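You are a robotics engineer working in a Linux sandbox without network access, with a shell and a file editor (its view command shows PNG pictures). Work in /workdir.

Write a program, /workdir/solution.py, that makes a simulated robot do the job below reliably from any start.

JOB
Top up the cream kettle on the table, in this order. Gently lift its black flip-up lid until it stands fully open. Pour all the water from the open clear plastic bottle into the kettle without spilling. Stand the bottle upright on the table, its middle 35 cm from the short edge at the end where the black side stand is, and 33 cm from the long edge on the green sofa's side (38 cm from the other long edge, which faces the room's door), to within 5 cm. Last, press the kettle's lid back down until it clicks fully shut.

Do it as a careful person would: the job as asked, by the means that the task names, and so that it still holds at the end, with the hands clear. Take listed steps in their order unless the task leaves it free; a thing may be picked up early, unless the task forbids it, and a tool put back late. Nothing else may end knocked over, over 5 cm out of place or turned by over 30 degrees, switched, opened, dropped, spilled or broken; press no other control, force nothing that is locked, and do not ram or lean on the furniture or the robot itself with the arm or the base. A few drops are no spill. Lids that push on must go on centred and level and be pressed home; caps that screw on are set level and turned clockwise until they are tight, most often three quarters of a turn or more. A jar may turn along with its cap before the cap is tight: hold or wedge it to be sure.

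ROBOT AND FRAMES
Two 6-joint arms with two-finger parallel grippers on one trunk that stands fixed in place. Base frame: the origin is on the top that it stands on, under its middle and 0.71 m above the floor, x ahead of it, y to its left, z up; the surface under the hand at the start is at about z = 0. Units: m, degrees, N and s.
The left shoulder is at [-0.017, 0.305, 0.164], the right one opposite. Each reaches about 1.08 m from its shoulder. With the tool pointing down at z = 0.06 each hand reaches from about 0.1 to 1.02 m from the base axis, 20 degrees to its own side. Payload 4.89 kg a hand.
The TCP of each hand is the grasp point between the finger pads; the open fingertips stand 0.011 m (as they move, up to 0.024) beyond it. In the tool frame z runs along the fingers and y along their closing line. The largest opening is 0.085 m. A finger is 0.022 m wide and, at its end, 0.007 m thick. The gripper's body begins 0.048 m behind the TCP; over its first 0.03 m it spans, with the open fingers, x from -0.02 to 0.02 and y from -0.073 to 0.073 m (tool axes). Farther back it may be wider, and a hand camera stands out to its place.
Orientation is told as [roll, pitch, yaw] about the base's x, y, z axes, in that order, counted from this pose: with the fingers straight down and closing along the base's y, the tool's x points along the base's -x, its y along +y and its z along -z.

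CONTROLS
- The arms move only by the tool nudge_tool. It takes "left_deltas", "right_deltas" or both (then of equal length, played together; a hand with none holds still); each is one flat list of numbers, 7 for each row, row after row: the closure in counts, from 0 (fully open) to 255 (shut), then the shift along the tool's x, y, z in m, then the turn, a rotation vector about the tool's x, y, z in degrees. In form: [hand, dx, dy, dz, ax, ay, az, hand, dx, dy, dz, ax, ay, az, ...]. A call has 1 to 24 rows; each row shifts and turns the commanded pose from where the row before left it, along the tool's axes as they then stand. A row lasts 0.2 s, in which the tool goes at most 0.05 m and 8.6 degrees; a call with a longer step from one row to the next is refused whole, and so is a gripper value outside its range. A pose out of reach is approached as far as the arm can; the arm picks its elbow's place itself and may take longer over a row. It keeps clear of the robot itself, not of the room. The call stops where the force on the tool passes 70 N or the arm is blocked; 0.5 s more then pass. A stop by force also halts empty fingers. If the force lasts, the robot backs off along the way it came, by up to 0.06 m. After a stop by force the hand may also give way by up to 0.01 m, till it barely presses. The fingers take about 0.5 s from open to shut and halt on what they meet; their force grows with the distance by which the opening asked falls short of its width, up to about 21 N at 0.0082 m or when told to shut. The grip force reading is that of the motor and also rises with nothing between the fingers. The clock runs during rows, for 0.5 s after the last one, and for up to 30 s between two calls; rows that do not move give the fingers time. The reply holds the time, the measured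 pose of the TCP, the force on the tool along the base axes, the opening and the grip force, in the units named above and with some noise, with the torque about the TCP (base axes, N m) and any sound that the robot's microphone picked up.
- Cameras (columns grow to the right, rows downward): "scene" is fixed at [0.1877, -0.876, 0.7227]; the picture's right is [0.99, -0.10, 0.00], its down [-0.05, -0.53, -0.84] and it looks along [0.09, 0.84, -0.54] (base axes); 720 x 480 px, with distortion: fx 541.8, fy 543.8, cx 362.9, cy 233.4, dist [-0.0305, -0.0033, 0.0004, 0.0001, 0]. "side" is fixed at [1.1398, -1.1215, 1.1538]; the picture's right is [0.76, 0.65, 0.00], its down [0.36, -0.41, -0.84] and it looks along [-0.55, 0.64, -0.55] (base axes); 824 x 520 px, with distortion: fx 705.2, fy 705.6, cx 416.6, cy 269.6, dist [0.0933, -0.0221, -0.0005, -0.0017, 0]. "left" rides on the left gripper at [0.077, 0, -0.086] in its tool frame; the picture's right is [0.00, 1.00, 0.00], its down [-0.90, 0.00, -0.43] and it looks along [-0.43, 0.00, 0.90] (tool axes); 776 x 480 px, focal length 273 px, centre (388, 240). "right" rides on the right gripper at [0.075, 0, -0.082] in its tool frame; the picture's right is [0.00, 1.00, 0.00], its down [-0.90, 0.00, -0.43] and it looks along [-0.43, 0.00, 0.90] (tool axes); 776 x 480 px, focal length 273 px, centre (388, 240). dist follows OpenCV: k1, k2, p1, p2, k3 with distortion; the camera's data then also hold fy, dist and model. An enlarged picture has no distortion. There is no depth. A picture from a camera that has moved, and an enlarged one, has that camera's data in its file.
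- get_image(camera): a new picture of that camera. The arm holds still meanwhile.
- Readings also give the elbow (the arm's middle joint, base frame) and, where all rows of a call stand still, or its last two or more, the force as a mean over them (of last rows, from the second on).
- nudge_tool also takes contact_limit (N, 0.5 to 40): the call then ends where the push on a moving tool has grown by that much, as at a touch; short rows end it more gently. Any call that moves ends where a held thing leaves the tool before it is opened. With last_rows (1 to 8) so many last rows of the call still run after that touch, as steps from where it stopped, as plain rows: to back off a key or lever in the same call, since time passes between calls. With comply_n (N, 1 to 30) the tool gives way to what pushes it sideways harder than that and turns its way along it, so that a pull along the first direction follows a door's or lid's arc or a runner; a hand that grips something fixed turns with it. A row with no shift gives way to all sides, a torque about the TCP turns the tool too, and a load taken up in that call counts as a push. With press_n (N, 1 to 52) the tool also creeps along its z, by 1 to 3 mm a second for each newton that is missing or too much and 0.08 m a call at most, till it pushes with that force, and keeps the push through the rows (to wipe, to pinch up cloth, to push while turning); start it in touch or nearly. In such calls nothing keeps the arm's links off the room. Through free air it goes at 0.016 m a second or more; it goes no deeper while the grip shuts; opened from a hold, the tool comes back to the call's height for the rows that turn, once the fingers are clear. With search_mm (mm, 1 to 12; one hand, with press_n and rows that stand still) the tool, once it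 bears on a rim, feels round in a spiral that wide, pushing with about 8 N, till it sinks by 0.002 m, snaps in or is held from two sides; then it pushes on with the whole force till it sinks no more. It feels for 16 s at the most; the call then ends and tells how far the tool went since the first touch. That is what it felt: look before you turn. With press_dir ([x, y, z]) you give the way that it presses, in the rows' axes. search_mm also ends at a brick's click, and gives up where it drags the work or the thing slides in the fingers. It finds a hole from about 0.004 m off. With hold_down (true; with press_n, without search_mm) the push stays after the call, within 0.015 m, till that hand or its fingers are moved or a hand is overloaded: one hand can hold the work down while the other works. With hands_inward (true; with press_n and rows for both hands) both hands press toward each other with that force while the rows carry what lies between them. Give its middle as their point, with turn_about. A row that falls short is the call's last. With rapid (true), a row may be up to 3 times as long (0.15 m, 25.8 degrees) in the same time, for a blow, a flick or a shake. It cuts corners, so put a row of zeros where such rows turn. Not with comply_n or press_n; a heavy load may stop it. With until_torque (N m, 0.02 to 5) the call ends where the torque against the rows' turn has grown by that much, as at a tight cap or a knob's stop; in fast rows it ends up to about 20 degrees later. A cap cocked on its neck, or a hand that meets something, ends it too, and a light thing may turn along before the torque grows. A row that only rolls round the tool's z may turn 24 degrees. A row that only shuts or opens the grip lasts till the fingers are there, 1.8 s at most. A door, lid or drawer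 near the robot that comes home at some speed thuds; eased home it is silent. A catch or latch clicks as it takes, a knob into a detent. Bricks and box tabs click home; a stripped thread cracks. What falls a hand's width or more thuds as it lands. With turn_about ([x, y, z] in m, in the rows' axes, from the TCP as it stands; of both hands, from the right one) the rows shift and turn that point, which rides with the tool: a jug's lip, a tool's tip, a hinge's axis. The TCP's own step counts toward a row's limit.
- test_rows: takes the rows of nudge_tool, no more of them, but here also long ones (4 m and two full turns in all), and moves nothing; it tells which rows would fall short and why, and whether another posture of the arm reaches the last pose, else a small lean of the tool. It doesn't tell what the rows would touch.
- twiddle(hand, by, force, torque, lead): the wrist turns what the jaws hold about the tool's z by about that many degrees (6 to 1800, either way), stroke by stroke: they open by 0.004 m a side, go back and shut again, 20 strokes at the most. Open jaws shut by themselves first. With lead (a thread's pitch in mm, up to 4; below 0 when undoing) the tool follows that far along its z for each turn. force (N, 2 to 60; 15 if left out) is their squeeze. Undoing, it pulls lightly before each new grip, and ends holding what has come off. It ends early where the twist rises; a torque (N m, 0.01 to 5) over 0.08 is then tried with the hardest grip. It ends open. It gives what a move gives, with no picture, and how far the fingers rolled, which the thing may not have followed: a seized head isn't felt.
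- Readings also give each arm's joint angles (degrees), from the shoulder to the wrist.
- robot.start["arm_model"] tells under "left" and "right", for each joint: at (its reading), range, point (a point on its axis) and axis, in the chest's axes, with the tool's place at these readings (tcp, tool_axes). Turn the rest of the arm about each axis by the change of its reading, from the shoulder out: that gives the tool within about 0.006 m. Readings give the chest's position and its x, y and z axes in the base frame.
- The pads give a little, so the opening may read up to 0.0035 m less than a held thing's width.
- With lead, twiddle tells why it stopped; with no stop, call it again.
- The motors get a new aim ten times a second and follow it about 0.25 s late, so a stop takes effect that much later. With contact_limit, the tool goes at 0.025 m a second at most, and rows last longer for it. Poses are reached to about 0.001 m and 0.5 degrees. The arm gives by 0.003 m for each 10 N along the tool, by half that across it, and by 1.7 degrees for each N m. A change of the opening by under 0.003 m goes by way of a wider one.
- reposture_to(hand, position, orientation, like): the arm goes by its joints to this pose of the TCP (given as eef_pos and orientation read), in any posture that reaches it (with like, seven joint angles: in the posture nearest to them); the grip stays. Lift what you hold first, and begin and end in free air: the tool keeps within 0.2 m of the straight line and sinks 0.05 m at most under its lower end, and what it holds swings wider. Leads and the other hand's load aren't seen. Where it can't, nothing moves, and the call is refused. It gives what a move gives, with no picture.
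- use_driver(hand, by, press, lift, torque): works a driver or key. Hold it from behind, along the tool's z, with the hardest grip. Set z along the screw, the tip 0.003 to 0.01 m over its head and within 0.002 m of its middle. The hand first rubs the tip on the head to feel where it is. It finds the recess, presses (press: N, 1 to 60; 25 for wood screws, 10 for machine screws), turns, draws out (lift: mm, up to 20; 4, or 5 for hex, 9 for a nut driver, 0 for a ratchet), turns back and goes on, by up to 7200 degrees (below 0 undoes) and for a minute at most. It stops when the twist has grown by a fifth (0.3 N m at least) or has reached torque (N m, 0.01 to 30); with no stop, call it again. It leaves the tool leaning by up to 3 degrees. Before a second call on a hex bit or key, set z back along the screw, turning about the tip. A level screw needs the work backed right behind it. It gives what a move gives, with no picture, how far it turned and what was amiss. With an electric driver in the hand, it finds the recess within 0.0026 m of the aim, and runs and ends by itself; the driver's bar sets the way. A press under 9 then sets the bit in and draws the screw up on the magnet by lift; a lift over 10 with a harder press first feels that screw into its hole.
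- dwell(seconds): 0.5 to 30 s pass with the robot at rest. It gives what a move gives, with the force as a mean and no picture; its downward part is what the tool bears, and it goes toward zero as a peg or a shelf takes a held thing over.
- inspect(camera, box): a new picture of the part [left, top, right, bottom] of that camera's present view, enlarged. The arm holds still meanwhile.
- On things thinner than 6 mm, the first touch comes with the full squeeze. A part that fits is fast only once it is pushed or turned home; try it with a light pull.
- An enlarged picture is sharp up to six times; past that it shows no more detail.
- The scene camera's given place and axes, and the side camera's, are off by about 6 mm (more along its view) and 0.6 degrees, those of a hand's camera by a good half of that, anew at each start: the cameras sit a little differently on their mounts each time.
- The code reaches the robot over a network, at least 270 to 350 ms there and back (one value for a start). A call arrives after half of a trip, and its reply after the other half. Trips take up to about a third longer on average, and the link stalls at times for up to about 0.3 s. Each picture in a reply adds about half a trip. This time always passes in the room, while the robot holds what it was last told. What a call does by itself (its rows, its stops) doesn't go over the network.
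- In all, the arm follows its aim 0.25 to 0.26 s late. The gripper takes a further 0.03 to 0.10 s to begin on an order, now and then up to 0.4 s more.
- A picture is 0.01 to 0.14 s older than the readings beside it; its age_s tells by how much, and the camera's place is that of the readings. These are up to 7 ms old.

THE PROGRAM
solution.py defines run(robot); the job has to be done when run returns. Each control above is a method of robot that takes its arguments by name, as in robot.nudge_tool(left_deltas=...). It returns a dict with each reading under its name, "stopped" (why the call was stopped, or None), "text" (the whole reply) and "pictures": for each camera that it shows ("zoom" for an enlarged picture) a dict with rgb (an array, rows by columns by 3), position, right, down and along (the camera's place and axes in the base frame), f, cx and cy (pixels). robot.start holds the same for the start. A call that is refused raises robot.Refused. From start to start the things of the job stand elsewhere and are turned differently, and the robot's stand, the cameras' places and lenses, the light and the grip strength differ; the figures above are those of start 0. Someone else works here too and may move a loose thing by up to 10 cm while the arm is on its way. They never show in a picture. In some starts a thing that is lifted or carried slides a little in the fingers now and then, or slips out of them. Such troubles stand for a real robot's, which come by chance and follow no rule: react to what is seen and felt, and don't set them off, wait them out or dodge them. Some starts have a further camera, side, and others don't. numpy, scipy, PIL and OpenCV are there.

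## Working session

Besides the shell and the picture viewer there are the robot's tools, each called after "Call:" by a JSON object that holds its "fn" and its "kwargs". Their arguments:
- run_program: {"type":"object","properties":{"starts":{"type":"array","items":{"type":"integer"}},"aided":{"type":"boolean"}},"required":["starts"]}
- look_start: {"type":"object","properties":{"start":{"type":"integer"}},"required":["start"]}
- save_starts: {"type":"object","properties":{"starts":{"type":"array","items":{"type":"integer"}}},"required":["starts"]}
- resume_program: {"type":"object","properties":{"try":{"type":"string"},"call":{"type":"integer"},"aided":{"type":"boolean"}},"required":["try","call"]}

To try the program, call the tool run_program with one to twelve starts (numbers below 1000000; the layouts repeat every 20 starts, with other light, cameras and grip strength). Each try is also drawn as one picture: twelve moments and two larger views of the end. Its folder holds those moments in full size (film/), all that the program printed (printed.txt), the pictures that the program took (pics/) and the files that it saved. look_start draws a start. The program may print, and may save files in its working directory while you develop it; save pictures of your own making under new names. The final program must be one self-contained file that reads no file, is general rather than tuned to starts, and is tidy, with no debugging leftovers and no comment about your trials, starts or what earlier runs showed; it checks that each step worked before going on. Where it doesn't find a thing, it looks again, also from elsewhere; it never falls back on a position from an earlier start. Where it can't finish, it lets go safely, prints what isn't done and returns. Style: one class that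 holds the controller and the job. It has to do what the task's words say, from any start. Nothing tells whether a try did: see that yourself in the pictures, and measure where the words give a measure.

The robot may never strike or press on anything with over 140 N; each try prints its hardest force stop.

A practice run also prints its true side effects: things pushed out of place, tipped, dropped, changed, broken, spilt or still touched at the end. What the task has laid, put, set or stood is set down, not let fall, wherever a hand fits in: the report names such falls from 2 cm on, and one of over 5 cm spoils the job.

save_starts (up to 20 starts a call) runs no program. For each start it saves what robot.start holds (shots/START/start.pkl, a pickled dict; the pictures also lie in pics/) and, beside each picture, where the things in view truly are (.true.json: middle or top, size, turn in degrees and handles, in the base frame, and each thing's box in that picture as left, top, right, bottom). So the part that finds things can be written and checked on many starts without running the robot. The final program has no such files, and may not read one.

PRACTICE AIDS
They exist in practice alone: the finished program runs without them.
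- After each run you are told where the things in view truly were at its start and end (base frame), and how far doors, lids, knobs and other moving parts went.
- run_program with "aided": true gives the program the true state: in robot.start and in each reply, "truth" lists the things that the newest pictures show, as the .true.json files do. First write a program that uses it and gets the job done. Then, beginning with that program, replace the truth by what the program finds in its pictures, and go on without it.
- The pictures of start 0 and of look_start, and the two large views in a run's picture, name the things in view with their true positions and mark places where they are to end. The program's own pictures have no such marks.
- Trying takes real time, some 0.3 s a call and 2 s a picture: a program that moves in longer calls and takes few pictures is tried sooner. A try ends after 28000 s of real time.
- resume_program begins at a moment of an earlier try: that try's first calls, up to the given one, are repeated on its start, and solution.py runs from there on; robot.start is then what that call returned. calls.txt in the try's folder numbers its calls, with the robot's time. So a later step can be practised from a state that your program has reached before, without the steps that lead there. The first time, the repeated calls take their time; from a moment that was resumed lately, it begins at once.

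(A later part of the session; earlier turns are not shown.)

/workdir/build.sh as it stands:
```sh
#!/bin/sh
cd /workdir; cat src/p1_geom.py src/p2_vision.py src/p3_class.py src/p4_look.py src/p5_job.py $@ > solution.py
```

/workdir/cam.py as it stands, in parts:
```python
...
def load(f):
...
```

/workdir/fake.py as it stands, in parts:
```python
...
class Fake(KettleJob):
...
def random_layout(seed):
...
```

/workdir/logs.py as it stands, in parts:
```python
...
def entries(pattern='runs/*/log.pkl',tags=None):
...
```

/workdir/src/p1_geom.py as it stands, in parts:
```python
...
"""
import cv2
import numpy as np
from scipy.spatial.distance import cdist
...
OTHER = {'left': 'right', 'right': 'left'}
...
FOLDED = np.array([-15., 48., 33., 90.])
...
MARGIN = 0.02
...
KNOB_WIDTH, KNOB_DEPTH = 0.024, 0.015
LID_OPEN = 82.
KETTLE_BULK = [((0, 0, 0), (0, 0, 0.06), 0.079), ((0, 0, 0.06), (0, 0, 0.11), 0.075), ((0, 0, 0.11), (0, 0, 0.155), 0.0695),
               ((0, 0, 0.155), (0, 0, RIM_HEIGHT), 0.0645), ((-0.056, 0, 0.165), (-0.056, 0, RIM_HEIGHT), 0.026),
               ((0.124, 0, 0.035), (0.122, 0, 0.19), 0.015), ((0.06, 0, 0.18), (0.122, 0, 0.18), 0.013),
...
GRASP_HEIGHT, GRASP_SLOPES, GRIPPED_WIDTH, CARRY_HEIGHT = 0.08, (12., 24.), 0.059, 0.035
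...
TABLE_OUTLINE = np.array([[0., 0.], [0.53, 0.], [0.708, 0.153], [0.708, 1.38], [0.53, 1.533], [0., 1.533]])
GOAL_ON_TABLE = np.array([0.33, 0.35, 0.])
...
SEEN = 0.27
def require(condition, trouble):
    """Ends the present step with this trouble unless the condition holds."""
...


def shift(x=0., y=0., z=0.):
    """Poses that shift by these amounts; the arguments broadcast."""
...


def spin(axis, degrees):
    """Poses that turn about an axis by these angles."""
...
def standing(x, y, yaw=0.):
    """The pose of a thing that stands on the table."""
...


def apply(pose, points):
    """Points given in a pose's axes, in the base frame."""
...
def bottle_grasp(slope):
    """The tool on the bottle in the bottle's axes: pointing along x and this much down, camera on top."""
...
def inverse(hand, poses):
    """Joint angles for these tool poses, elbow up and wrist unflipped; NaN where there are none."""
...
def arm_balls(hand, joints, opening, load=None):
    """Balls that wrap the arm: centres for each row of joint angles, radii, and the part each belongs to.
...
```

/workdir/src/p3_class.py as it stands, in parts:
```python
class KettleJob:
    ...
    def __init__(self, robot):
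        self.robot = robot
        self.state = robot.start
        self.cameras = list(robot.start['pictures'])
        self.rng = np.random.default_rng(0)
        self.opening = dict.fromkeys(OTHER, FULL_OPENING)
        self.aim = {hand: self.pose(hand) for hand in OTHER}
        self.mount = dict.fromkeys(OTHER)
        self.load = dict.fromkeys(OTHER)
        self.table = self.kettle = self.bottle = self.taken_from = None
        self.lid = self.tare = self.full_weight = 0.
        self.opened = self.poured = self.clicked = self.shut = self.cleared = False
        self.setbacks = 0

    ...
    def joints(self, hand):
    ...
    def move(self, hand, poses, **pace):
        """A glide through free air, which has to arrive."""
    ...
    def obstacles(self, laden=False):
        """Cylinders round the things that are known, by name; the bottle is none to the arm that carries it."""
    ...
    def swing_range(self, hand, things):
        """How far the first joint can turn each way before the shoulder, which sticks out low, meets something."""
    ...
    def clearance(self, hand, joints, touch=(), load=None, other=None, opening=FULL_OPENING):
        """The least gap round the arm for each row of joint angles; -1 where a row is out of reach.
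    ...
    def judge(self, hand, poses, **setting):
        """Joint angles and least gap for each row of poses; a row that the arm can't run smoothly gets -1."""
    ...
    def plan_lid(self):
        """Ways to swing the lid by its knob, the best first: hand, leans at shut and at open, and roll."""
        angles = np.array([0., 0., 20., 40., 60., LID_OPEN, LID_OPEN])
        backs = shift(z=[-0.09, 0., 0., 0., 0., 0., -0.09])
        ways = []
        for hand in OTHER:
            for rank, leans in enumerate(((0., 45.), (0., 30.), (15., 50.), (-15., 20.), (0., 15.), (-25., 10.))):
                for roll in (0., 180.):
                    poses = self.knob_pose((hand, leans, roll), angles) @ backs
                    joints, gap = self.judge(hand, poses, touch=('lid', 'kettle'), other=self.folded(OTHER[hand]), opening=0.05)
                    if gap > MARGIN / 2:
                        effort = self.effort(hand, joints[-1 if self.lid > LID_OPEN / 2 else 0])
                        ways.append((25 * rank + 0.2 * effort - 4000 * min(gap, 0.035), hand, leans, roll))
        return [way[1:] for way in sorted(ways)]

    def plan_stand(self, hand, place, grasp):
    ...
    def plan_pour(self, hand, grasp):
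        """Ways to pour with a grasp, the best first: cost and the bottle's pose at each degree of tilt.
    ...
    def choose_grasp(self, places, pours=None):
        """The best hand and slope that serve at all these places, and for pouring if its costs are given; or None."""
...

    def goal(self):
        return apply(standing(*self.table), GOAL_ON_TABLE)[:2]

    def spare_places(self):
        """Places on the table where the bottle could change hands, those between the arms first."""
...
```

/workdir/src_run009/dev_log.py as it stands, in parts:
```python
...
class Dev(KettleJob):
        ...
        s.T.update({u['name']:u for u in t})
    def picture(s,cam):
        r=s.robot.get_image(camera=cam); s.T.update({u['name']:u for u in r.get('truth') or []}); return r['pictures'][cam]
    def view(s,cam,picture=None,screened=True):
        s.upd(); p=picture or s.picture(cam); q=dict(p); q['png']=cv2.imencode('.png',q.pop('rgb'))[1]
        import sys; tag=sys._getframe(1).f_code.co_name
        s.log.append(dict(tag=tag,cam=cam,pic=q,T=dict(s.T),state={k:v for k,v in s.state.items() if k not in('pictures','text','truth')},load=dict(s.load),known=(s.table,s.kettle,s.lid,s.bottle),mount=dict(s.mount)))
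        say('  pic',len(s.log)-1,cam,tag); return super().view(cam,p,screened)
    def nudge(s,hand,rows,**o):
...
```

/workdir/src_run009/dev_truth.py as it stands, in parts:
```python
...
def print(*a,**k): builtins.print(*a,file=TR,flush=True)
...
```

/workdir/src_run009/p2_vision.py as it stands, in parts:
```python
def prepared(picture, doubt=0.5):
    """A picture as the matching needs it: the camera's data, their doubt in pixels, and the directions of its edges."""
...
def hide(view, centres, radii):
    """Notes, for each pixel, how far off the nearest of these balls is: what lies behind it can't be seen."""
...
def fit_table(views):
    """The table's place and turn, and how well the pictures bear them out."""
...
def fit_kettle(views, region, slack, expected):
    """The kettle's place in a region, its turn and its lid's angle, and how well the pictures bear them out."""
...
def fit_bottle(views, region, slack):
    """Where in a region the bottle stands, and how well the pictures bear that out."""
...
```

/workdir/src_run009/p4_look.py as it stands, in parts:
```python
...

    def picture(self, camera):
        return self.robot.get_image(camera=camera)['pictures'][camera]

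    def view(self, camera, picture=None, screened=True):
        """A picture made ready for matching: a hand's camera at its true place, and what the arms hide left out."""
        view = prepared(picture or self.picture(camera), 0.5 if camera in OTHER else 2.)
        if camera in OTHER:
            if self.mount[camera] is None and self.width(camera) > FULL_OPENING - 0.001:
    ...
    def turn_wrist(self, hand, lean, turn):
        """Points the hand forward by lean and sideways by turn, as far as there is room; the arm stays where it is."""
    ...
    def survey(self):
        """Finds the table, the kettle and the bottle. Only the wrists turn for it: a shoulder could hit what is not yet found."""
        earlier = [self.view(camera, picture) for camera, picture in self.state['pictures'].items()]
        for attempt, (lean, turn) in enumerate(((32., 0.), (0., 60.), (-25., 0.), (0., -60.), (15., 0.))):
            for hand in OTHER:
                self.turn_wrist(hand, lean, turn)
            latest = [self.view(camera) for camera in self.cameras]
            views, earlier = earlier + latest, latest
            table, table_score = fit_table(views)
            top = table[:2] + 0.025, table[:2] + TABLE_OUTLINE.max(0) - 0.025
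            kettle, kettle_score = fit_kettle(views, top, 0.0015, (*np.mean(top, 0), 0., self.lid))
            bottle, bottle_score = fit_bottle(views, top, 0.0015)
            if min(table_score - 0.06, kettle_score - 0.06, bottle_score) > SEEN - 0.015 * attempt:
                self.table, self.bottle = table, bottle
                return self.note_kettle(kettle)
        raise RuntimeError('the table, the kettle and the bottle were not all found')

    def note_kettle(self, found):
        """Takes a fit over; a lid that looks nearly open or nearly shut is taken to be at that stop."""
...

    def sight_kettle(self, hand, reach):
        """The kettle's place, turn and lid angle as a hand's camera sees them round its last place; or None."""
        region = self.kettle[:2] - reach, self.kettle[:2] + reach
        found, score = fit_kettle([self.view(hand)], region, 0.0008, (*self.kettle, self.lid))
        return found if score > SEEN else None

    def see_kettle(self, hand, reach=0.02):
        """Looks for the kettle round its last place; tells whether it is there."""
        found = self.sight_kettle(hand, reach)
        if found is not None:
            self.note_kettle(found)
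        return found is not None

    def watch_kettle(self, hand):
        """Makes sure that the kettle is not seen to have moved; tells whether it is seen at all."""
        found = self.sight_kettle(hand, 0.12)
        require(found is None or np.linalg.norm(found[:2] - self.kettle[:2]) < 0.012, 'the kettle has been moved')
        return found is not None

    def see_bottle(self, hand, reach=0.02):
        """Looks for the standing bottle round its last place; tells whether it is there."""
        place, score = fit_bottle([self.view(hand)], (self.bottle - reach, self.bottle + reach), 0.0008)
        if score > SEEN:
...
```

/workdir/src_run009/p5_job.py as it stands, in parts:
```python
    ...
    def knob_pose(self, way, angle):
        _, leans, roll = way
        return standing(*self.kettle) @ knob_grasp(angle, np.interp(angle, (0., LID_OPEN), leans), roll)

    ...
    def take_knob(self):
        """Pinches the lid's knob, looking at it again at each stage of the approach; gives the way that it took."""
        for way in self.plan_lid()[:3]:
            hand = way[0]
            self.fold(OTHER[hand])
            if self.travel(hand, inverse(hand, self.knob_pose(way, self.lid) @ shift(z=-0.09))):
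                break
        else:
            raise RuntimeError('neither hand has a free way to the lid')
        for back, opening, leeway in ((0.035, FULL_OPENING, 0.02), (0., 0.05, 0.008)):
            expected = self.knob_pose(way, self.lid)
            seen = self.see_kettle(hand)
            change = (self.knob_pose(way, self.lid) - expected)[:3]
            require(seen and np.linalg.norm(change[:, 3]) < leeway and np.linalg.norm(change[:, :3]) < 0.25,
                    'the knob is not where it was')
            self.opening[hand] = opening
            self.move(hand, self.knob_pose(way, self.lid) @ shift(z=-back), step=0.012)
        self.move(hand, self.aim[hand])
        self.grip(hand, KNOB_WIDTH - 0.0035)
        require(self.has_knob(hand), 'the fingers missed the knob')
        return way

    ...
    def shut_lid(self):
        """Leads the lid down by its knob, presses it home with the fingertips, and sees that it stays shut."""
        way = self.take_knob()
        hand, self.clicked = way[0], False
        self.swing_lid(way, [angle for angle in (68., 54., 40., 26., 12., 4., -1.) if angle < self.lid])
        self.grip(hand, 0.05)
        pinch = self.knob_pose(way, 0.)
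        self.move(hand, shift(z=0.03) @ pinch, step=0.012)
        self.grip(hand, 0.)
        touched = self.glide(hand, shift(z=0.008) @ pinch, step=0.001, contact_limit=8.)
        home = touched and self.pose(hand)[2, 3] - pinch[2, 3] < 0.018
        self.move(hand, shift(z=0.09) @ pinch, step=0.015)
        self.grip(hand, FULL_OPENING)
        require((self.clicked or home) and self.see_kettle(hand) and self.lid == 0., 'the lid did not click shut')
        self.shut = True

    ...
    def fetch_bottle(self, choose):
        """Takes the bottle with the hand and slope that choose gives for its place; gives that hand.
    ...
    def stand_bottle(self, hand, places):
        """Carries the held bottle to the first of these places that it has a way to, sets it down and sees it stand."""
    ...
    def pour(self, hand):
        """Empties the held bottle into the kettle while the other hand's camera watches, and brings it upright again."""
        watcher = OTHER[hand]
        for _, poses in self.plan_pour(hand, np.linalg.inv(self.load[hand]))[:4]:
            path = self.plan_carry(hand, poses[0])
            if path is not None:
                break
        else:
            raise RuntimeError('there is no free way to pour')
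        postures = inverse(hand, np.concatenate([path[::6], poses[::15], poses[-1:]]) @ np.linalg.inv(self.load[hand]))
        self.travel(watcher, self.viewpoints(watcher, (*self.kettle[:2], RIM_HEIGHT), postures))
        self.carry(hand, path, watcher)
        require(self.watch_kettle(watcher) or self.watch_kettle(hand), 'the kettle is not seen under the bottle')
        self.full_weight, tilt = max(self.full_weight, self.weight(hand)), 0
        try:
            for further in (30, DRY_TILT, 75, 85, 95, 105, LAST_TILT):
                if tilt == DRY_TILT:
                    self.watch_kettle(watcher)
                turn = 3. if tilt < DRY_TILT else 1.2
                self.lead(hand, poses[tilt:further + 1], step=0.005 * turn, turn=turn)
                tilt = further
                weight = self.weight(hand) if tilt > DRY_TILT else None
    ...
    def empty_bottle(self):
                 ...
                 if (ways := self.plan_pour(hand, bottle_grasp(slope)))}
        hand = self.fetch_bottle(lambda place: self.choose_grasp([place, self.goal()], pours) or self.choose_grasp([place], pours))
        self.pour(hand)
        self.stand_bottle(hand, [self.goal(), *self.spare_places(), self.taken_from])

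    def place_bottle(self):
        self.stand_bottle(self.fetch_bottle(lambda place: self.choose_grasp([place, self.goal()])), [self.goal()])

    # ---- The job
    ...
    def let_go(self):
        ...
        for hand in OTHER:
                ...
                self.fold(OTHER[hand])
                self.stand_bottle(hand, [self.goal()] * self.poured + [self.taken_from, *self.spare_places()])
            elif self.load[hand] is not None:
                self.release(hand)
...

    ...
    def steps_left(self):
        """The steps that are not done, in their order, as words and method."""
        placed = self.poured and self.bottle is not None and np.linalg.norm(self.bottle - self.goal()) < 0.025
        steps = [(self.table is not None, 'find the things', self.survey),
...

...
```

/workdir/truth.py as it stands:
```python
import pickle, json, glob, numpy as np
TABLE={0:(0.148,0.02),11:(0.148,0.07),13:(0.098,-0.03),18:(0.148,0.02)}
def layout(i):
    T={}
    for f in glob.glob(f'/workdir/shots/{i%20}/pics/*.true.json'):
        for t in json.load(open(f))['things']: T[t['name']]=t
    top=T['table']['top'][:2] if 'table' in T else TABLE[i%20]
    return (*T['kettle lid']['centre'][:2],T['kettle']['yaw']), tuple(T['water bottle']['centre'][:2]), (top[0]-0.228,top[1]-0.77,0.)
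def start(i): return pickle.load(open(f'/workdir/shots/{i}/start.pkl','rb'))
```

```bash
cd /workdir; cat o0.txt o1.txt | cut -c1-220; cat plan_all.py
```

```text
11 [  0.452   0.186 -47.162] [ 0.444 -0.149] [-0.08 -0.7 ] rrrrrrrrr rows 1057 gap 54 481s Not done: pour the water; stand the bottle at its place; pre 9 ['Setback: there is no free way to pour.']
19 [  0.37    0.234 -24.134] [ 0.421 -0.107] [-0.08 -0.65] l rows 639 gap 17 10s ok 0 
21 [   0.332    0.34  -147.925] [0.482 0.11 ] [-0.08 -0.6 ] l rows 623 gap 21 8s ok 0 
24 [0.262 0.106 2.304] [ 0.461 -0.245] [-0.08 -0.75] r rows 650 gap 15 10s ok 0 
import sys,time,types,numpy as np
from truth import *
exec(''.join(open(f'src/{n}.py').read() for n in('p1_geom','p2_vision','p3_class','p4_look','p5_job')))
for i in map(int,sys.argv[1:]):
    t=time.time(); j=KettleJob(types.SimpleNamespace(start=start(i))); k,b,T=layout(i); k=np.array(k); k[:2]-=.003*np.array([np.cos(np.radians(k[2])),np.sin(np.radians(k[2]))]); j.kettle,j.bottle,j.table=np.array(k),np.array(b),np.array(T)
    lid=j.plan_lid(); j.lid=82.
    P={(h,s):w[0] for h in OTHER for s in GRASP_SLOPES if (w:=j.plan_pour(h,bottle_grasp(s)))}
    way=j.choose_grasp([j.bottle,j.goal()],{k:v[0] for k,v in P.items()})
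    g=None
    if way: g=j.judge(way[0],P[way][1]@bottle_grasp(way[1]),load=np.linalg.inv(bottle_grasp(way[1])),other=j.folded(OTHER[way[0]]),opening=.064)[1]
    print(i,np.round(k,2),'lid',len(lid),lid[:1],{f'{h[0]}{s:.0f}':round(v[0]) for (h,s),v in P.items()},way,g and round(g,3),round(time.time()-t,1),np.round(j.swing_range('right',j.obstacles())),flush=True)
```

```bash
cd /workdir; export OMP_NUM_THREADS=1; kill -- -$(cat /tmp/bash_jobs.1000/b82a0467cfdd/pid); (timeout 300 python3 t20.py "[11]" > o0.txt & timeout 400 python3 plan_all.py $(seq 0 19) > o1.txt; wait); cat o0.txt o1.txt | cut -c1-250
```

```text
11 [  0.452   0.186 -47.162] [ 0.444 -0.149] [-0.08 -0.7   0.  ]
   ('left', 12.0) [(6, 195), (10, 210), (12, 270), (13, 255), (13, 255), (14, 195), (14, 210), (15, 180)] stand []
   ('left', 24.0) [(9, 270), (12, 45), (12, 270), (12, 255), (12, 195), (14, 210), (15, 270), (16, 225)] stand []
   ('right', 24.0) [(51, 330), (57, 330), (57, 330), (60, 330), (63, 330), (64, 330), (70, 330), (72, 330)] stand [(0, np.float64(180.0)), (1, np.float64(172.5)), (1, np.float64(187.5))]
  took right [12.457 38.897 79.95  53.358 78.635  5.134] [-16.006 -15.     48.     33.     90.    -13.673]
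    72 [0.526 0.319 0.117] 330 [ 64.  68.  25.  84. 156. -81.] [ 59.  41.  88. 208. 112. -44.] [0.019 0.022 0.021] None 14
    78 [0.526 0.319 0.117] 330 [ 64.  68.  25.  84. 156. -81.] [ 55.  36.  96. 212.  94. -48.] [0.019 0.021 0.021] None 12
    78 [0.526 0.319 0.117] 330 [ 64.  68.  25.  84. 156. -81.] [ 55.  34.  91. 196.  98. -37.] [0.019 0.022 0.021] None 13
    81 [0.526 0.319 0.117] 330 [ 64.  68.  25.  84. 156. -81.] [ 59.  44.  91. 226. 106. -55.] [0.019 0.021 0.021] None 12
0 [ 1.7e-01  2.0e-02 -5.8e+01] lid 18 [('left', (0.0, 45.0), 0.0)] {'l12': 6, 'l24': 12, 'r12': 12, 'r24': 16} ('right', 12.0) 0.015 5.6 [-100.  130.]
1 [ 0.25 -0.08 42.  ] lid 16 [('left', (0.0, 45.0), 0.0)] {'l12': 53, 'l24': 49, 'r12': 6, 'r24': 12} ('right', 12.0) 0.019 6.2 [-100.  130.]
2 [ 0.12  0.12 23.  ] lid 24 [('left', (0.0, 45.0), 180.0)] {'l12': 29, 'l24': 27, 'r12': 49, 'r24': 57} ('right', 12.0) 0.012 5.6 [-100.  130.]
3 [ 0.18 -0.19 69.  ] lid 20 [('left', (0.0, 45.0), 180.0)] {'l12': 51, 'l24': 44, 'r12': 6, 'r24': 17} ('right', 24.0) 0.013 4.6 [ -3. 130.]
4 [ 2.0e-01 -2.0e-02  2.7e+01] lid 23 [('left', (0.0, 45.0), 0.0)] {'l12': 49, 'l24': 38, 'r12': 23, 'r24': 22} ('right', 12.0) 0.013 5.5 [-100.  130.]
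5 [ 2.30e-01 -1.20e-01  1.24e+02] lid 18 [('left', (0.0, 45.0), 180.0)] {'l12': 17, 'l24': 15, 'r12': 7, 'r24': 9} ('right', 12.0) 0.018 5.4 [-100.  130.]
6 [ 0.19 -0.16 20.  ] lid 12 [('right', (0.0, 45.0), 0.0)] {'r12': 9, 'r24': 15} ('right', 12.0) 0.016 5.0 [-20. 130.]
7 [ 0.18 -0.16 95.  ] lid 14 [('left', (0.0, 45.0), 180.0)] {'l12': 34, 'l24': 40, 'r12': 7, 'r24': 10} ('right', 24.0) 0.017 5.6 [-10. 130.]
8 [ 2.60e-01 -1.70e-01 -1.76e+02] lid 12 [('right', (0.0, 45.0), 180.0)] {'l12': 6, 'l24': 7, 'r12': 6, 'r24': 8} ('right', 12.0) 0.021 5.6 [-100.  130.]
9 [  0.22  -0.04 -24.  ] lid 24 [('left', (0.0, 45.0), 0.0)] {'l12': 5, 'l24': 14, 'r12': 7, 'r24': 11} ('right', 12.0) 0.019 6.9 [-100.  130.]
10 [2.2e-01 5.0e-02 5.5e+01] lid 16 [('left', (0.0, 45.0), 0.0)] {'l12': 8, 'l24': 11, 'r12': 6, 'r24': 11} ('right', 12.0) 0.02 6.0 [-100.  130.]
11 [  0.2    0.03 -26.  ] lid 22 [('left', (0.0, 45.0), 0.0)] {'l12': 29, 'l24': 32, 'r12': 7, 'r24': 14} ('right', 12.0) 0.021 5.1 [-100.  130.]
12 [  0.25   0.26 -74.  ] lid 16 [('left', (0.0, 45.0), 180.0)] {'l12': 6, 'l24': 13, 'r12': 58, 'r24': 54} ('right', 24.0) 0.019 4.6 [-100.  130.]
13 [ 1.50e-01 -1.00e-02 -1.44e+02] lid 18 [('right', (0.0, 45.0), 180.0)] {'l12': 6, 'l24': 7, 'r12': 6, 'r24': 8} ('right', 12.0) 0.021 6.4 [-100.  130.]
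14 [4.4e-01 6.0e-02 9.7e+01] lid 18 [('left', (0.0, 45.0), 180.0)] {'l12': 6, 'l24': 7, 'r12': 7, 'r24': 7} ('right', 12.0) 0.021 4.2 [-100.  130.]
15 [ 2.00e-01 -1.70e-01  1.75e+02] lid 11 [('right', (0.0, 45.0), 180.0)] {'l12': 6, 'l24': 7, 'r12': 6, 'r24': 8} ('left', 24.0) 0.021 5.9 [-25. 130.]
16 [ 3.20e-01 -6.00e-02 -1.43e+02] lid 12 [('right', (0.0, 45.0), 180.0)] {'l12': 5, 'l24': 7, 'r12': 6, 'r24': 8} ('right', 12.0) 0.021 4.5 [-65. 130.]
17 [ 2.5e-01 -3.0e-02 -1.0e+02] lid 10 [('right', (0.0, 30.0), 180.0)] {'l12': 7, 'l24': 7, 'r12': 6, 'r24': 8} ('right', 12.0) 0.021 5.9 [-100.  130.]
18 [ 3.10e-01 -3.00e-02 -1.35e+02] lid 13 [('right', (0.0, 30.0), 180.0)] {'l12': 5, 'l24': 7, 'r12': 6, 'r24': 8} ('right', 12.0) 0.02 6.5 [-100.  130.]
19 [ 0.27 -0.09 61.  ] lid 18 [('left', (0.0, 45.0), 0.0)] {'l12': 49, 'l24': 46, 'r12': 5, 'r24': 12} ('right', 12.0) 0.019 6.1 [-100.  130.]
```

```bash
cd /workdir; export OMP_NUM_THREADS=1; cat > t21.py <<'E'
# planning-only statistics on random layouts for several fold angles
from fake import *
import fake
for seed in eval(sys.argv[1]):
    st,K,B,T=random_layout(seed); out=[]
    for q in (None,45.,70.,90.):
        j=Fake(st,K,B,T); j.table,j.kettle,j.bottle=T,K,B
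        if q is not None:
            def folded(hand,q=q,j=j):
                lo,hi=j.swing_range(hand,j.obstacles()); return np.array([np.clip(q,lo+1,hi-1),*FOLDED,0.])
            j.folded=folded
        lid=len(j.plan_lid()); j.lid=82.
        P={(h,s):w[0][0] for h in OTHER for s in GRASP_SLOPES if (w:=j.plan_pour(h,bottle_grasp(s)))}
        way=j.choose_grasp([j.bottle,j.goal()],P)
        out.append(f"{lid:2d} {'-' if not way else way[0][0]+str(round(P[way])):4s} {min(P.values(),default=-1):3.0f}")
    print(seed,K.round(2),round(min(np.linalg.norm(K[:2]-(.06,s*.42)) for s in(-1,1)),2),' | '.join(out),flush=True)
E
(timeout 550 python3 t21.py "[4,5,9,10,14,11,19,21,24,31]" > o0.txt & timeout 550 python3 t21.py "[35,38,42,45,52,32,36,39,0,12]" > o1.txt; wait); cat o0.txt o1.txt | cut -c1-250
```

```text
4 [   0.25    0.56 -150.9 ] 0.23  0 l8     6 |  0 l8     6 |  0 l8     6 |  0 l8     6
5 [ 0.14  0.27 54.85] 0.17  0 r5     5 |  0 r5     5 |  0 r5     5 |  0 r5     5
9 [ 0.22  0.32 99.91] 0.19  0 r19    6 |  0 r19    6 |  0 r19    6 |  0 r19    6
10 [  0.22   0.34 117.12] 0.18  0 r20    6 |  0 r20    6 |  0 r20    6 |  0 r20    6
14 [  0.25   0.34 129.64] 0.2  0 r13    6 |  0 r13    6 |  0 r13    6 |  0 r13    6
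11 [  0.45   0.19 -47.16] 0.46 22 r51    6 | 22 r38    6 | 22 r38    6 | 22 r38    6
19 [  0.37   0.23 -24.13] 0.36 17 r40    6 | 17 r40    6 | 17 r40    6 | 17 r40    6
21 [   0.33    0.34 -147.92] 0.28 14 l8     6 | 14 l8     6 | 14 l8     6 | 14 l8     6
24 [0.26 0.11 2.3 ] 0.37 24 r29    6 | 24 r13    6 | 24 r13    6 | 24 r14    6
31 [  0.27  -0.24 -77.45] 0.28  4 -      6 |  4 -      6 |  4 -      6 |  4 -      6
35 [  0.28   0.33 160.86] 0.24  0 r11    6 |  0 r11    6 |  0 r11    6 |  0 r11    6
38 [ 0.21  0.25 48.46] 0.23  0 r7     6 |  0 r7     6 |  0 r7     6 |  0 r7     6
42 [ 0.27  0.43 71.05] 0.21  0 l12    6 |  0 l12    6 |  0 l12    6 |  0 l12    6
45 [  0.25   0.32 112.21] 0.22  0 r17    6 |  0 l8     6 |  0 l8     6 |  0 l8     6
52 [  0.21   0.24 142.56] 0.23  0 r5     5 |  0 r5     5 |  0 r5     5 |  2 r5     5
32 [  0.36   0.14 -65.85] 0.41 24 r28    7 | 24 r28    7 | 24 r28    7 | 24 r28    7
36 [  0.26   0.25 -34.78] 0.26 20 r56    6 | 18 r47    6 | 20 r37    6 | 20 r37    6
39 [ 0.45  0.36 95.27] 0.39 12 l7     6 | 12 l7     6 | 12 l7     6 | 12 l7     6
0 [  0.31   0.53 113.71] 0.27 12 l6     6 | 12 l6     6 | 12 l6     6 | 12 l6     6
12 [   0.45   -0.18 -115.46] 0.46 12 r6     6 | 12 r6     6 | 12 r6     6 | 12 r6     6
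```

```bash
cd /workdir; export OMP_NUM_THREADS=1; cat > t22.py <<'E'
from fake import *
for seed in eval(sys.argv[1]):
    st,K,B,T=random_layout(seed); j=Fake(st,K,B,T); j.table,j.kettle,j.bottle=T,K,B
    angles = np.array([0., 0., 20., 40., 60., LID_OPEN, LID_OPEN]); backs = shift(z=[-0.09, 0., 0., 0., 0., 0., -0.09])
    print(seed,K,'range L',np.round(j.swing_range('left',j.obstacles())),'qL',j.joints('left')[0])
    for hand in OTHER:
        best=[]
        for leans in((0., 45.), (0., 30.), (15., 50.), (-15., 20.), (0., 15.), (-25., 10.),(-25,0),(25,60),(35,70)):
            for roll in(0,180):
                q=inverse(hand,j.knob_pose((hand,leans,roll),angles)@backs)
                g=j.clearance(hand,q,touch=('lid','kettle'),other=j.folded(OTHER[hand]),opening=.05)
                best.append((np.sort(g)[:3].sum(),leans,roll,(g*1e3).round(),q[:,0].round()))
        for b in sorted(best,key=lambda b:-b[0])[:2]: print('   ',hand,*b[1:])
E
timeout 500 python3 t22.py "[4,14,35,38,42,45,52,9,5]"
```

```text
4 [   0.249    0.555 -150.899] range L [-90. 130.] qL 36.0
    left (-25, 0) 0 [   64.    64.    65.    66.    67. -1000. -1000.] [-53. -56. -59. -64. -74. -96. -96.]
    left (-25, 0) 180 [   64.    64.    65.    66.    67. -1000. -1000.] [-53. -56. -59. -64. -74. -96. -96.]
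    right (0.0, 45.0) 0 [-1000. -1000. -1000. -1000. -1000.   -35.   -68.] [nan nan nan nan nan 83. 87.]
    right (0.0, 45.0) 180 [-1000. -1000. -1000. -1000. -1000.   -35.   -68.] [nan nan nan nan nan 83. 87.]
14 [  0.246   0.336 129.643] range L [-23. 130.] qL 39.6
    left (-25, 0) 0 [   62.    61.    62.    64.    54. -1000. -1000.] [ 14.   9.   4.  -6. -22. -59. -59.]
    left (-25, 0) 180 [   62.    61.    62.    64.    54. -1000. -1000.] [ 14.   9.   4.  -6. -22. -59. -59.]
    right (-25, 0) 0 [   83.    83.    80.    76.    63.    48. -1000.] [54. 57. 60. 64. 67. 71. nan]
    right (-25, 0) 180 [   83.    83.    80.    76.    63.    48. -1000.] [54. 57. 60. 64. 67. 71. nan]
35 [  0.28    0.33  160.857] range L [-33. 130.] qL 37.4
    left (-25, 0) 0 [66. 65. 66. 67. 64. 26. 26.] [  1.  -1.  -3.  -7. -14. -31. -31.]
    left (-25, 0) 180 [66. 65. 66. 67. 64. 26. 26.] [  1.  -1.  -3.  -7. -14. -31. -31.]
    right (-25, 0) 0 [   82.    83.    80.    77.    65.    44. -1000.] [52. 55. 58. 61. 65. 69. nan]
    right (-25, 0) 180 [   82.    83.    80.    77.    65.    44. -1000.] [52. 55. 58. 61. 65. 69. nan]
38 [ 0.207  0.247 48.461] range L [ -5. 130.] qL 30.7
    left (-25.0, 10.0) 0 [   56.    56.    61.    66.    63. -1000. -1000.] [ 55.  47.  34.  18.   1. -13. -16.]
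    left (-25.0, 10.0) 180 [   56.    56.    61.    66.    63. -1000. -1000.] [ 55.  47.  34.  18.   1. -13. -16.]
    right (-25, 0) 0 [ 49.  65.  66.  48.  39.  54. -14.] [72. 70. 69. 67. 66. 64. 64.]
    right (-25, 0) 180 [ 49.  65.  66.  48.  39.  54. -14.] [72. 70. 69. 67. 66. 64. 64.]
42 [ 0.274  0.432 71.052] range L [-50. 130.] qL 28.5
    left (-25, 0) 0 [   57.    58.    62.    39.    35. -1000. -1000.] [  2. -11. -23. -35. -44. -51. -51.]
    left (-25, 0) 180 [   57.    58.    62.    39.    35. -1000. -1000.] [  2. -11. -23. -35. -44. -51. -51.]
    right (0.0, 45.0) 0 [-1000. -1000. -1000. -1000. -1000. -1000. -1000.] [nan nan nan nan nan nan nan]
    right (0.0, 45.0) 180 [-1000. -1000. -1000. -1000. -1000. -1000. -1000.] [nan nan nan nan nan nan nan]
45 [  0.255   0.323 112.209] range L [-24. 130.] qL 30.7
    left (-25, 0) 0 [   60.    59.    61.    63.    66. -1000. -1000.] [ 22.  16.  10.  -1. -16. -42. -42.]
    left (-25, 0) 180 [   58.    56.    61.    63.    66. -1000. -1000.] [ 22.  16.  10.  -1. -16. -42. -42.]
    right (-25, 0) 0 [   81.    81.    78.    75.    58.    47. -1000.] [55. 58. 60. 63. 66. 69. nan]
    right (-25, 0) 180 [   81.    81.    78.    75.    58.    47. -1000.] [55. 58. 60. 63. 66. 69. nan]
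52 [  0.205   0.237 142.564] range L [  8. 130.] qL 33.8
    left (-25, 0) 0 [   50.    50.    50.    49.    43. -1000. -1000.] [26. 24. 23. 20. 15.  3.  3.]
    left (-25, 0) 180 [   50.    50.    50.    49.    43. -1000. -1000.] [26. 24. 23. 20. 15.  3.  3.]
    right (-25.0, 10.0) 0 [ 83.  83.  79.  57.  30.  46. -27.] [52. 55. 60. 65. 70. 75. 77.]
    right (-15.0, 20.0) 0 [ 60.  78.  74.  41.  44.  42. -37.] [57. 59. 63. 68. 73. 78. 81.]
9 [ 0.22   0.324 99.912] range L [-13. 130.] qL 26.3
    left (0.0, 45.0) 0 [   55.    56. -1000. -1000. -1000. -1000. -1000.] [ -9.  -9. -39. -78. -94. -97. -98.]
    left (0.0, 45.0) 180 [   55.    56. -1000. -1000. -1000. -1000. -1000.] [ -9.  -9. -39. -78.  nan  nan  nan]
    right (-25, 0) 0 [   43.    78.    76.    54.    52.    45. -1000.] [60. 62. 64. 66. 68. 70. nan]
    right (-25, 0) 180 [   43.    78.    76.    54.    52.    45. -1000.] [60. 62. 64. 66. 68. 70. nan]
5 [ 0.137  0.269 54.853] range L [ 23. 130.] qL 33.8
    left (0.0, 45.0) 0 [-1000. -1000. -1000. -1000. -1000. -1000. -1000.] [ 17.  17. -14. -39. -47. -50. -51.]
    left (0.0, 45.0) 180 [-1000. -1000. -1000. -1000. -1000. -1000. -1000.] [ 17.  17. -14. -39.  nan  nan  nan]
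    right (-25, 0) 0 [ 56.  32.  43.  50.  35.  43. -41.] [78. 76. 75. 74. 72. 71. 71.]
    right (-25, 0) 180 [ 56.  32.  43.  50.  35.  43. -41.] [78. 76. 75. 74. 72. 71. 71.]
```

```bash
cd /workdir && export OMP_NUM_THREADS=1; python3 - <<'E'
def sub(f,a,b):
    s=open(f).read(); assert s.count(a)==1,(f,a,s.count(a)); open(f,'w').write(s.replace(a,b))
L='src/p4_look.py'; C='src/p3_class.py'; J='src/p5_job.py'
sub(L,'''        """Finds the table, the kettle and the bottle. Only the wrists turn for it: a shoulder could hit what is not yet found."""
        earlier = [self.view(camera, picture) for camera, picture in self.state['pictures'].items()]
        for attempt, (lean, turn) in enumerate(((32., 0.), (0., 60.), (-25., 0.), (0., -60.), (15., 0.))):
            for hand in OTHER:
                self.turn_wrist(hand, lean, turn)
            latest = [self.view(camera) for camera in self.cameras]
            views, earlier = earlier + latest, latest
            table, table_score = fit_table(views)
            top = table[:2] + 0.025, table[:2] + TABLE_OUTLINE.max(0) - 0.025
            kettle, kettle_score = fit_kettle(views, top, 0.0015, (*np.mean(top, 0), 0., self.lid))
            bottle, bottle_score = fit_bottle(views, top, 0.0015)
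            if min(table_score - 0.06, kettle_score - 0.06, bottle_score) > SEEN - 0.015 * attempt:
                self.table, self.bottle = table, bottle
                return self.note_kettle(kettle)
        raise RuntimeError('the table, the kettle and the bottle were not all found')
''','''        """Finds the table, the kettle and the bottle: with the hands' cameras, which are the more exact, else with all.

        Only the wrists turn for it, as a shoulder could hit what is not yet found.
        """
        latest = [self.view(hand) for hand in OTHER]
        for lean, turn in ((32., 0.), (0., 60.), (-25., 0.), (0., -60.), (15., 0.)):
            for hand in OTHER:
                self.turn_wrist(hand, lean, turn)
            earlier, latest = latest, [self.view(hand) for hand in OTHER]
            if self.see_all(earlier + latest) or self.see_all(earlier + latest + [self.view(name) for name in self.fixed]):
                return
        raise RuntimeError('the table, the kettle and the bottle were not all found')

    def see_all(self, views):
        """Looks for the table, and all over it for the kettle and the bottle; tells whether all three are there."""
        table, table_score = fit_table(views)
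        top = table[:2] + 0.025, table[:2] + TABLE_OUTLINE.max(0) - 0.025
        kettle, kettle_score = fit_kettle(views, top, 0.0015, (*np.mean(top, 0), 0., self.lid))
        bottle, bottle_score = fit_bottle(views, top, 0.0015)
        seen = min(table_score - 0.08, kettle_score - 0.03, bottle_score + 0.03) > SEEN
        if seen:
            self.table, self.bottle = table, bottle
            self.note_kettle(kettle)
        return seen
''')
sub(L,'''    def picture(self, camera):
        return self.robot.get_image(camera=camera)['pictures'][camera]

    def view(self, camera, picture=None, screened=True):
        """A picture made ready for matching: a hand's camera at its true place, and what the arms hide left out."""
        view = prepared(picture or self.picture(camera), 0.5 if camera in OTHER else 2.)
''','''    def picture(self, camera):
        return self.robot.get_image(camera=camera)['pictures'][camera]

    def view(self, camera, screened=True):
        """A new picture made ready for matching: a hand's camera at its true place, and what the arms hide left out."""
        view = prepared(self.picture(camera), 0.5 if camera in OTHER else 3.)
''')
sub(L,'''    def sight_kettle(self, hand, reach):
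        """The kettle's place, turn and lid angle as a hand's camera sees them round its last place; or None."""
        region = self.kettle[:2] - reach, self.kettle[:2] + reach
        found, score = fit_kettle([self.view(hand)], region, 0.0008, (*self.kettle, self.lid))
        return found if score > SEEN else None

    def see_kettle(self, hand, reach=0.02):
        """Looks for the kettle round its last place; tells whether it is there."""
        found = self.sight_kettle(hand, reach)
        if found is not None:
            self.note_kettle(found)
        return found is not None

    def watch_kettle(self, hand):
        """Makes sure that the kettle is not seen to have moved; tells whether it is seen at all."""
        found = self.sight_kettle(hand, 0.12)
        require(found is None or np.linalg.norm(found[:2] - self.kettle[:2]) < 0.012, 'the kettle has been moved')
        return found is not None
''','''    def sight_kettle(self, hand, reach):
        """The kettle's place, turn and lid angle as a hand's camera sees them round its last place, and their score."""
        region = self.kettle[:2] - reach, self.kettle[:2] + reach
        return fit_kettle([self.view(hand)], region, 0.0008, (*self.kettle, self.lid))

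    def see_kettle(self, hand, reach=0.02):
        """Looks for the kettle round its last place; tells whether it is there."""
        found, score = self.sight_kettle(hand, reach)
        if score > SEEN:
            self.note_kettle(found)
        return score > SEEN

    def watch_kettle(self, hand):
        """Makes sure that the kettle is not seen to have moved; tells whether it is seen in its place.

        A glimpse does for that, if nothing round about looks more like it.
        """
        found, score = self.sight_kettle(hand, 0.12)
        stays = np.linalg.norm(found[:2] - self.kettle[:2]) < 0.012
        require(stays or score < SEEN, 'the kettle has been moved')
        return stays and score > 0.6 * SEEN
''')
sub(C,'''        self.cameras = list(robot.start['pictures'])
''','''        self.fixed = [camera for camera in robot.start['pictures'] if camera not in OTHER]
''')
sub(C,'''        self.table = self.kettle = self.bottle = self.taken_from = None
''','''        self.table = self.kettle = self.bottle = self.taken_from = self.cannot_pour = None
''')
sub(C,'''        """Ways to swing the lid by its knob, the best first: hand, leans at shut and at open, and roll."""
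        angles = np.array([0., 0., 20., 40., 60., LID_OPEN, LID_OPEN])
        backs = shift(z=[-0.09, 0., 0., 0., 0., 0., -0.09])
        ways = []
        for hand in OTHER:
            for rank, leans in enumerate(((0., 45.), (0., 30.), (15., 50.), (-15., 20.), (0., 15.), (-25., 10.))):
                for roll in (0., 180.):
                    poses = self.knob_pose((hand, leans, roll), angles) @ backs
                    joints, gap = self.judge(hand, poses, touch=('lid', 'kettle'), other=self.folded(OTHER[hand]), opening=0.05)
                    if gap > MARGIN / 2:
                        effort = self.effort(hand, joints[-1 if self.lid > LID_OPEN / 2 else 0])
                        ways.append((25 * rank + 0.2 * effort - 4000 * min(gap, 0.035), hand, leans, roll))
        return [way[1:] for way in sorted(ways)]
''','''        """Ways to swing the lid by its knob, the best first: hand, leans at shut and at open, roll, and run-up."""
        angles = np.array([0., 0., 20., 40., 60., LID_OPEN, LID_OPEN])
        ways = []
        for way in product(OTHER, KNOB_LEANS, (0., 180.), (0.09, 0.05)):
            hand, leans, _, run_up = way
            poses = self.knob_pose(way, angles) @ shift(z=[-run_up, 0., 0., 0., 0., 0., -run_up])
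            joints, gap = self.judge(hand, poses, touch=('lid', 'kettle'), other=self.folded(OTHER[hand]), opening=0.05)
            if gap > MARGIN / 2:
                effort = self.effort(hand, joints[-1 if self.lid > LID_OPEN / 2 else 0])
                ways.append((25 * KNOB_LEANS.index(leans) + 0.2 * effort - 4000 * min(gap, 0.035) - 3000 * run_up, way))
        return [way for _, way in sorted(ways)]
''')
sub('src/p1_geom.py','''LID_OPEN = 82.
''','''LID_OPEN = 82.
KNOB_LEANS = [(0., 45.), (0., 30.), (15., 50.), (-15., 20.), (0., 15.), (-25., 10.), (-25., 2.)]
''')
sub('src/p1_geom.py','''import cv2
''','''from itertools import product

import cv2
''')
sub(C,'''    def goal(self):
        return apply(standing(*self.table), GOAL_ON_TABLE)[:2]
''','''    def goals(self):
        """The place where the bottle is to stand, then places just beside it, for when the kettle leaves no room there."""
        beside = apply(spin(Z, (-45., -90., 0., 45., -135.)), 0.025 * X)
        return list(apply(standing(*self.table), GOAL_ON_TABLE + np.vstack([np.zeros(3), beside]))[:, :2])
''')
sub(J,"_, leans, roll = way","_, leans, roll, _ = way")
sub(J,"inverse(hand, self.knob_pose(way, self.lid) @ shift(z=-0.09))","inverse(hand, self.knob_pose(way, self.lid) @ shift(z=-way[3]))")
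sub(J,'''        self.move(hand, shift(z=0.09) @ pinch, step=0.015)
''','''        self.move(hand, shift(z=way[3]) @ pinch, step=0.015)
''')
sub(J,'''        else:
            raise RuntimeError('there is no free way to pour')
''','''        else:
            self.cannot_pour = hand
            raise RuntimeError(f'the {hand} hand has no free way to pour')
''')
sub(J,'''        require(self.watch_kettle(watcher) or self.watch_kettle(hand), 'the kettle is not seen under the bottle')
''','''        require(self.watch_kettle(watcher) or self.watch_kettle(hand), 'the kettle is not seen beside the bottle')
        require(np.linalg.inv(self.load[hand])[2, 3] < GRASP_HEIGHT + 0.03, 'the bottle has slid too far down to pour')
''')
sub(J,'''        hand = self.fetch_bottle(lambda place: self.choose_grasp([place, self.goal()], pours) or self.choose_grasp([place], pours))
        self.pour(hand)
        self.stand_bottle(hand, [self.goal(), *self.spare_places(), self.taken_from])

    def place_bottle(self):
        self.stand_bottle(self.fetch_bottle(lambda place: self.choose_grasp([place, self.goal()])), [self.goal()])
''','''        pours = {way: cost for way, cost in pours.items() if way[0] != self.cannot_pour} or pours
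        goal = self.goals()[0]
        hand = self.fetch_bottle(lambda place: self.choose_grasp([place, goal], pours) or self.choose_grasp([place], pours))
        self.pour(hand)
        self.stand_bottle(hand, [*self.goals(), *self.spare_places(), self.taken_from])

    def place_bottle(self):
        """Takes the empty bottle from where it stands to its goal."""
        goals = [goal for goal in self.goals() if self.choose_grasp([goal])]
        require(goals, 'neither hand can reach the place for the bottle')
        self.stand_bottle(self.fetch_bottle(lambda place: self.choose_grasp([place, goals[0]])), goals)
''')
sub(J,"[self.goal()] * self.poured + [self.taken_from","self.goals() * self.poured + [self.taken_from")
sub(J,"np.linalg.norm(self.bottle - self.goal()) < 0.025","np.linalg.norm(self.bottle - self.goals()[0]) < 0.035")
D='src/dev_log.py'
sub(D,"def view(s,cam,picture=None,screened=True):","def view(s,cam,screened=True):")
sub(D,"p=picture or s.picture(cam); q=dict(p)","p=s.held=s.picture2(cam); q=dict(p)")
sub(D,"return super().view(cam,p,screened)","return super().view(cam,screened)")
sub(D,"    def picture(s,cam):\n","    def picture(s,cam): return s.held\n    def picture2(s,cam):\n")
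sub(D,"j.goal()","j.goals()[0]")
import re
for f in('fake.py','plan_all.py','t20.py','t21.py'):
    s=open(f).read().replace('j.goal()','j.goals()[0]'); open(f,'w').write(s)
E
(timeout 550 python3 fake.py "[31,14,35,38,45,52,9,5,36,39,32]" > o0.txt &  timeout 550 python3 fake.py "[11,0,12,13,17,23,30,40]" > o1.txt; wait); cat o0.txt o1.txt | cut -c1-250
```

```text
31 [  0.269  -0.236 -77.451] [ 0.377 -0.57 ] [-0.08 -0.8 ]  rows 132 gap 57 181s Not done: pour the water; stand the bottle at its place; pre 9 ['Setback: neither hand can take the bottle where it has to go.']
14 [  0.246   0.336 129.643] [ 0.485 -0.106] [-0.08 -0.6 ]  rows 89 gap 9 8s Not done: open the lid; pour the water; stand the bottle at  9 ['Setback: neither hand has a free way to the lid.']
35 [  0.28    0.33  160.857] [ 0.311 -0.53 ] [-0.08 -0.75] r rows 744 gap 10 52s ok 0 
38 [ 0.207  0.247 48.461] [ 0.578 -0.46 ] [-0.08 -0.7 ]  rows 18 gap 1000 8s Not done: open the lid; pour the water; stand the bottle at  9 ['Setback: neither hand has a free way to the lid.']
45 [  0.255   0.323 112.209] [ 0.393 -0.04 ] [-0.13 -0.65]  rows 18 gap 1000 8s Not done: open the lid; pour the water; stand the bottle at  9 ['Setback: neither hand has a free way to the lid.']
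52 [  0.205   0.237 142.564] [ 0.432 -0.571] [-0.08 -0.85]  rows 90 gap 14 8s Not done: open the lid; pour the water; stand the bottle at  9 ['Setback: neither hand has a free way to the lid.']
9 [ 0.22   0.324 99.912] [0.509 0.128] [-0.08 -0.55]  rows 18 gap 1000 8s Not done: open the lid; pour the water; stand the bottle at  9 ['Setback: neither hand has a free way to the lid.']
5 [ 0.137  0.269 54.853] [ 0.355 -0.413] [-0.08 -0.85]  rows 156 gap 8 8s Not done: open the lid; pour the water; stand the bottle at  9 ['Setback: neither hand has a free way to the lid.']
36 [  0.259   0.254 -34.781] [ 0.499 -0.324] [-0.08 -0.8 ] r rows 710 gap 15 16s ok 0 
39 [ 0.449  0.363 95.268] [ 0.491 -0.224] [-0.08 -0.55] l rows 664 gap 17 13s ok 0 
32 [  0.361   0.135 -65.852] [ 0.404 -0.129] [-0.13 -0.65] r rows 676 gap 17 21s ok 0 
11 [  0.452   0.186 -47.162] [ 0.444 -0.149] [-0.08 -0.7 ] rrl rows 923 gap 14 115s ok 1 ['Setback: the right hand has no free way to pour.']
0 [  0.31    0.53  113.707] [0.281 0.099] [-0.08 -0.55] l rows 677 gap 21 12s ok 0 
12 [   0.451   -0.183 -115.455] [ 0.392 -0.465] [-0.08 -0.8 ] r rows 693 gap 21 67s ok 0 
13 [  0.369   0.453 -85.879] [0.255 0.143] [-0.13 -0.55] l rows 710 gap 15 21s ok 0 
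17 [  0.378  -0.141 -88.545] [ 0.473 -0.388] [-0.08 -0.65] r rows 668 gap 20 35s ok 0 
23 [  0.371  -0.008 -30.52 ] [ 0.392 -0.548] [-0.08 -0.8 ] r rows 656 gap 21 34s ok 0 
30 [ 0.27  -0.243 33.337] [ 0.53  -0.146] [-0.08 -0.8 ] r rows 695 gap 16 36s ok 0 
40 [   0.363    0.484 -158.525] [0.501 0.081] [-0.08 -0.6 ] l rows 661 gap 21 9s ok 0 
```

```bash
cd /workdir && export OMP_NUM_THREADS=1; cat > t23.py <<'E'
# watcher pictures: believe the kettle elsewhere, see what watch_kettle would say
from vis import *
np.set_printoptions(precision=3,suppress=True,linewidth=200)
rng=np.random.default_rng(int(sys.argv[1])); n=0
for run in sorted(f.split('/')[-2] for f in glob.glob('runs/009*/log.pkl'))[int(sys.argv[1])::2]:
    E=[e for e in entries(f'runs/{run}/log.pkl',('sight_kettle',)) if any(l is not None for l in e['load'].values())]
    if 'start46' in run: E=E[3:6]
    else: E=E[-2:]
    for e in E:
        v=prepared(e['pic']); v['position']+=e['mount'][e['cam']]@v['axes']
        for h in OTHER:
            c,r,p=arm_balls(h,np.delete(e['state'][h+'_joint angles'],2),e['state'][h+'_width'],e['load'][h]); hide(v,c[0],r)
        K=np.array(e['known'][1]); out=[]
        for d in (0,.025,.04,.06,.08,.1,.1):
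            a=rng.uniform(0,6.28); B=K+[d*np.cos(a),d*np.sin(a),0]
            f,s=fit_kettle([v],(B[:2]-.12,B[:2]+.12),0.0008,(*B,82.)); stays=np.linalg.norm(f[:2]-B[:2])<.012
            out.append(f"{'STAY' if stays and s>.6*SEEN else 'moved' if not stays and s>SEEN else '?'} {s:.2f}")
        print(e['id'],e['cam'],out,flush=True)
E
(timeout 550 python3 t23.py 0 > o0.txt &  timeout 550 python3 t23.py 1 > o1.txt; wait); cat o0.txt o1.txt | cut -c1-250
```

```text
009s40#39 left ['STAY 0.36', 'moved 0.36', 'moved 0.36', 'moved 0.36', 'moved 0.36', 'moved 0.36', 'moved 0.36']
009s40#42 left ['STAY 0.33', 'moved 0.32', 'moved 0.33', 'moved 0.32', 'moved 0.33', 'moved 0.32', 'moved 0.32']
009s42#19 left ['STAY 0.37', 'moved 0.38', 'moved 0.37', 'moved 0.37', 'moved 0.38', 'moved 0.38', 'moved 0.37']
009s42#22 left ['STAY 0.38', 'moved 0.38', 'moved 0.37', 'moved 0.38', 'moved 0.38', 'moved 0.38', 'moved 0.38']
009s45#19 left ['STAY 0.35', 'moved 0.35', 'moved 0.35', '? 0.16', 'moved 0.35', 'moved 0.34', 'moved 0.35']
009s45#22 left ['STAY 0.33', 'moved 0.33', 'moved 0.33', 'moved 0.33', 'moved 0.33', 'moved 0.33', '? 0.14']
009s47#19 left ['STAY 0.41', 'moved 0.41', 'moved 0.40', 'moved 0.40', 'moved 0.40', 'moved 0.40', 'moved 0.40']
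009s47#22 left ['STAY 0.39', 'moved 0.39', 'moved 0.39', 'moved 0.38', 'moved 0.38', 'moved 0.39', 'moved 0.39']
009s50#19 left ['STAY 0.39', 'moved 0.38', 'moved 0.38', 'moved 0.38', 'moved 0.38', 'moved 0.39', 'moved 0.39']
009s50#22 left ['STAY 0.39', 'moved 0.39', 'moved 0.38', 'moved 0.39', 'moved 0.38', 'moved 0.39', 'moved 0.39']
009s52#25 left ['STAY 0.38', 'moved 0.38', 'moved 0.38', 'moved 0.38', 'moved 0.38', 'moved 0.38', 'moved 0.38']
009s52#28 left ['STAY 0.39', 'moved 0.39', 'moved 0.39', 'moved 0.39', 'moved 0.39', 'moved 0.39', 'moved 0.40']
009s41#19 left ['STAY 0.38', 'moved 0.38', 'moved 0.38', 'moved 0.38', 'moved 0.38', 'moved 0.38', 'moved 0.37']
009s41#22 left ['STAY 0.36', 'moved 0.36', 'moved 0.36', 'moved 0.35', 'moved 0.36', 'moved 0.37', 'moved 0.35']
009s44#21 left ['STAY 0.37', 'moved 0.37', 'moved 0.37', 'moved 0.37', 'moved 0.37', 'moved 0.37', 'moved 0.37']
009s44#24 left ['STAY 0.36', 'moved 0.36', 'moved 0.36', 'moved 0.36', 'moved 0.36', 'moved 0.36', 'moved 0.36']
009s46#21 left ['STAY 0.38', 'moved 0.38', 'moved 0.38', 'moved 0.38', 'moved 0.38', 'moved 0.38', 'moved 0.38']
009s46#23 left ['STAY 0.19', '? 0.19', '? 0.19', '? 0.19', '? 0.19', '? 0.19', '? 0.19']
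009s46#24 right ['STAY 0.22', '? 0.22', '? 0.21', '? 0.16', '? 0.23', '? 0.22', '? 0.22']
009s49#21 left ['STAY 0.35', 'moved 0.35', 'moved 0.35', 'moved 0.35', 'moved 0.35', 'moved 0.35', 'moved 0.35']
009s49#24 left ['STAY 0.29', 'moved 0.28', 'moved 0.29', 'moved 0.29', 'moved 0.28', 'moved 0.28', 'moved 0.28']
009s51#21 left ['STAY 0.36', 'moved 0.36', 'moved 0.36', 'moved 0.36', 'moved 0.36', 'moved 0.36', 'moved 0.36']
009s51#24 left ['STAY 0.29', 'moved 0.29', 'moved 0.29', 'moved 0.29', 'moved 0.29', 'moved 0.29', 'moved 0.29']
009s53#21 left ['STAY 0.36', 'moved 0.35', 'moved 0.36', 'moved 0.36', 'moved 0.36', 'moved 0.35', 'moved 0.35']
009s53#24 left ['STAY 0.35', 'moved 0.35', 'moved 0.35', 'moved 0.35', 'moved 0.35', 'moved 0.35', 'moved 0.35']
```

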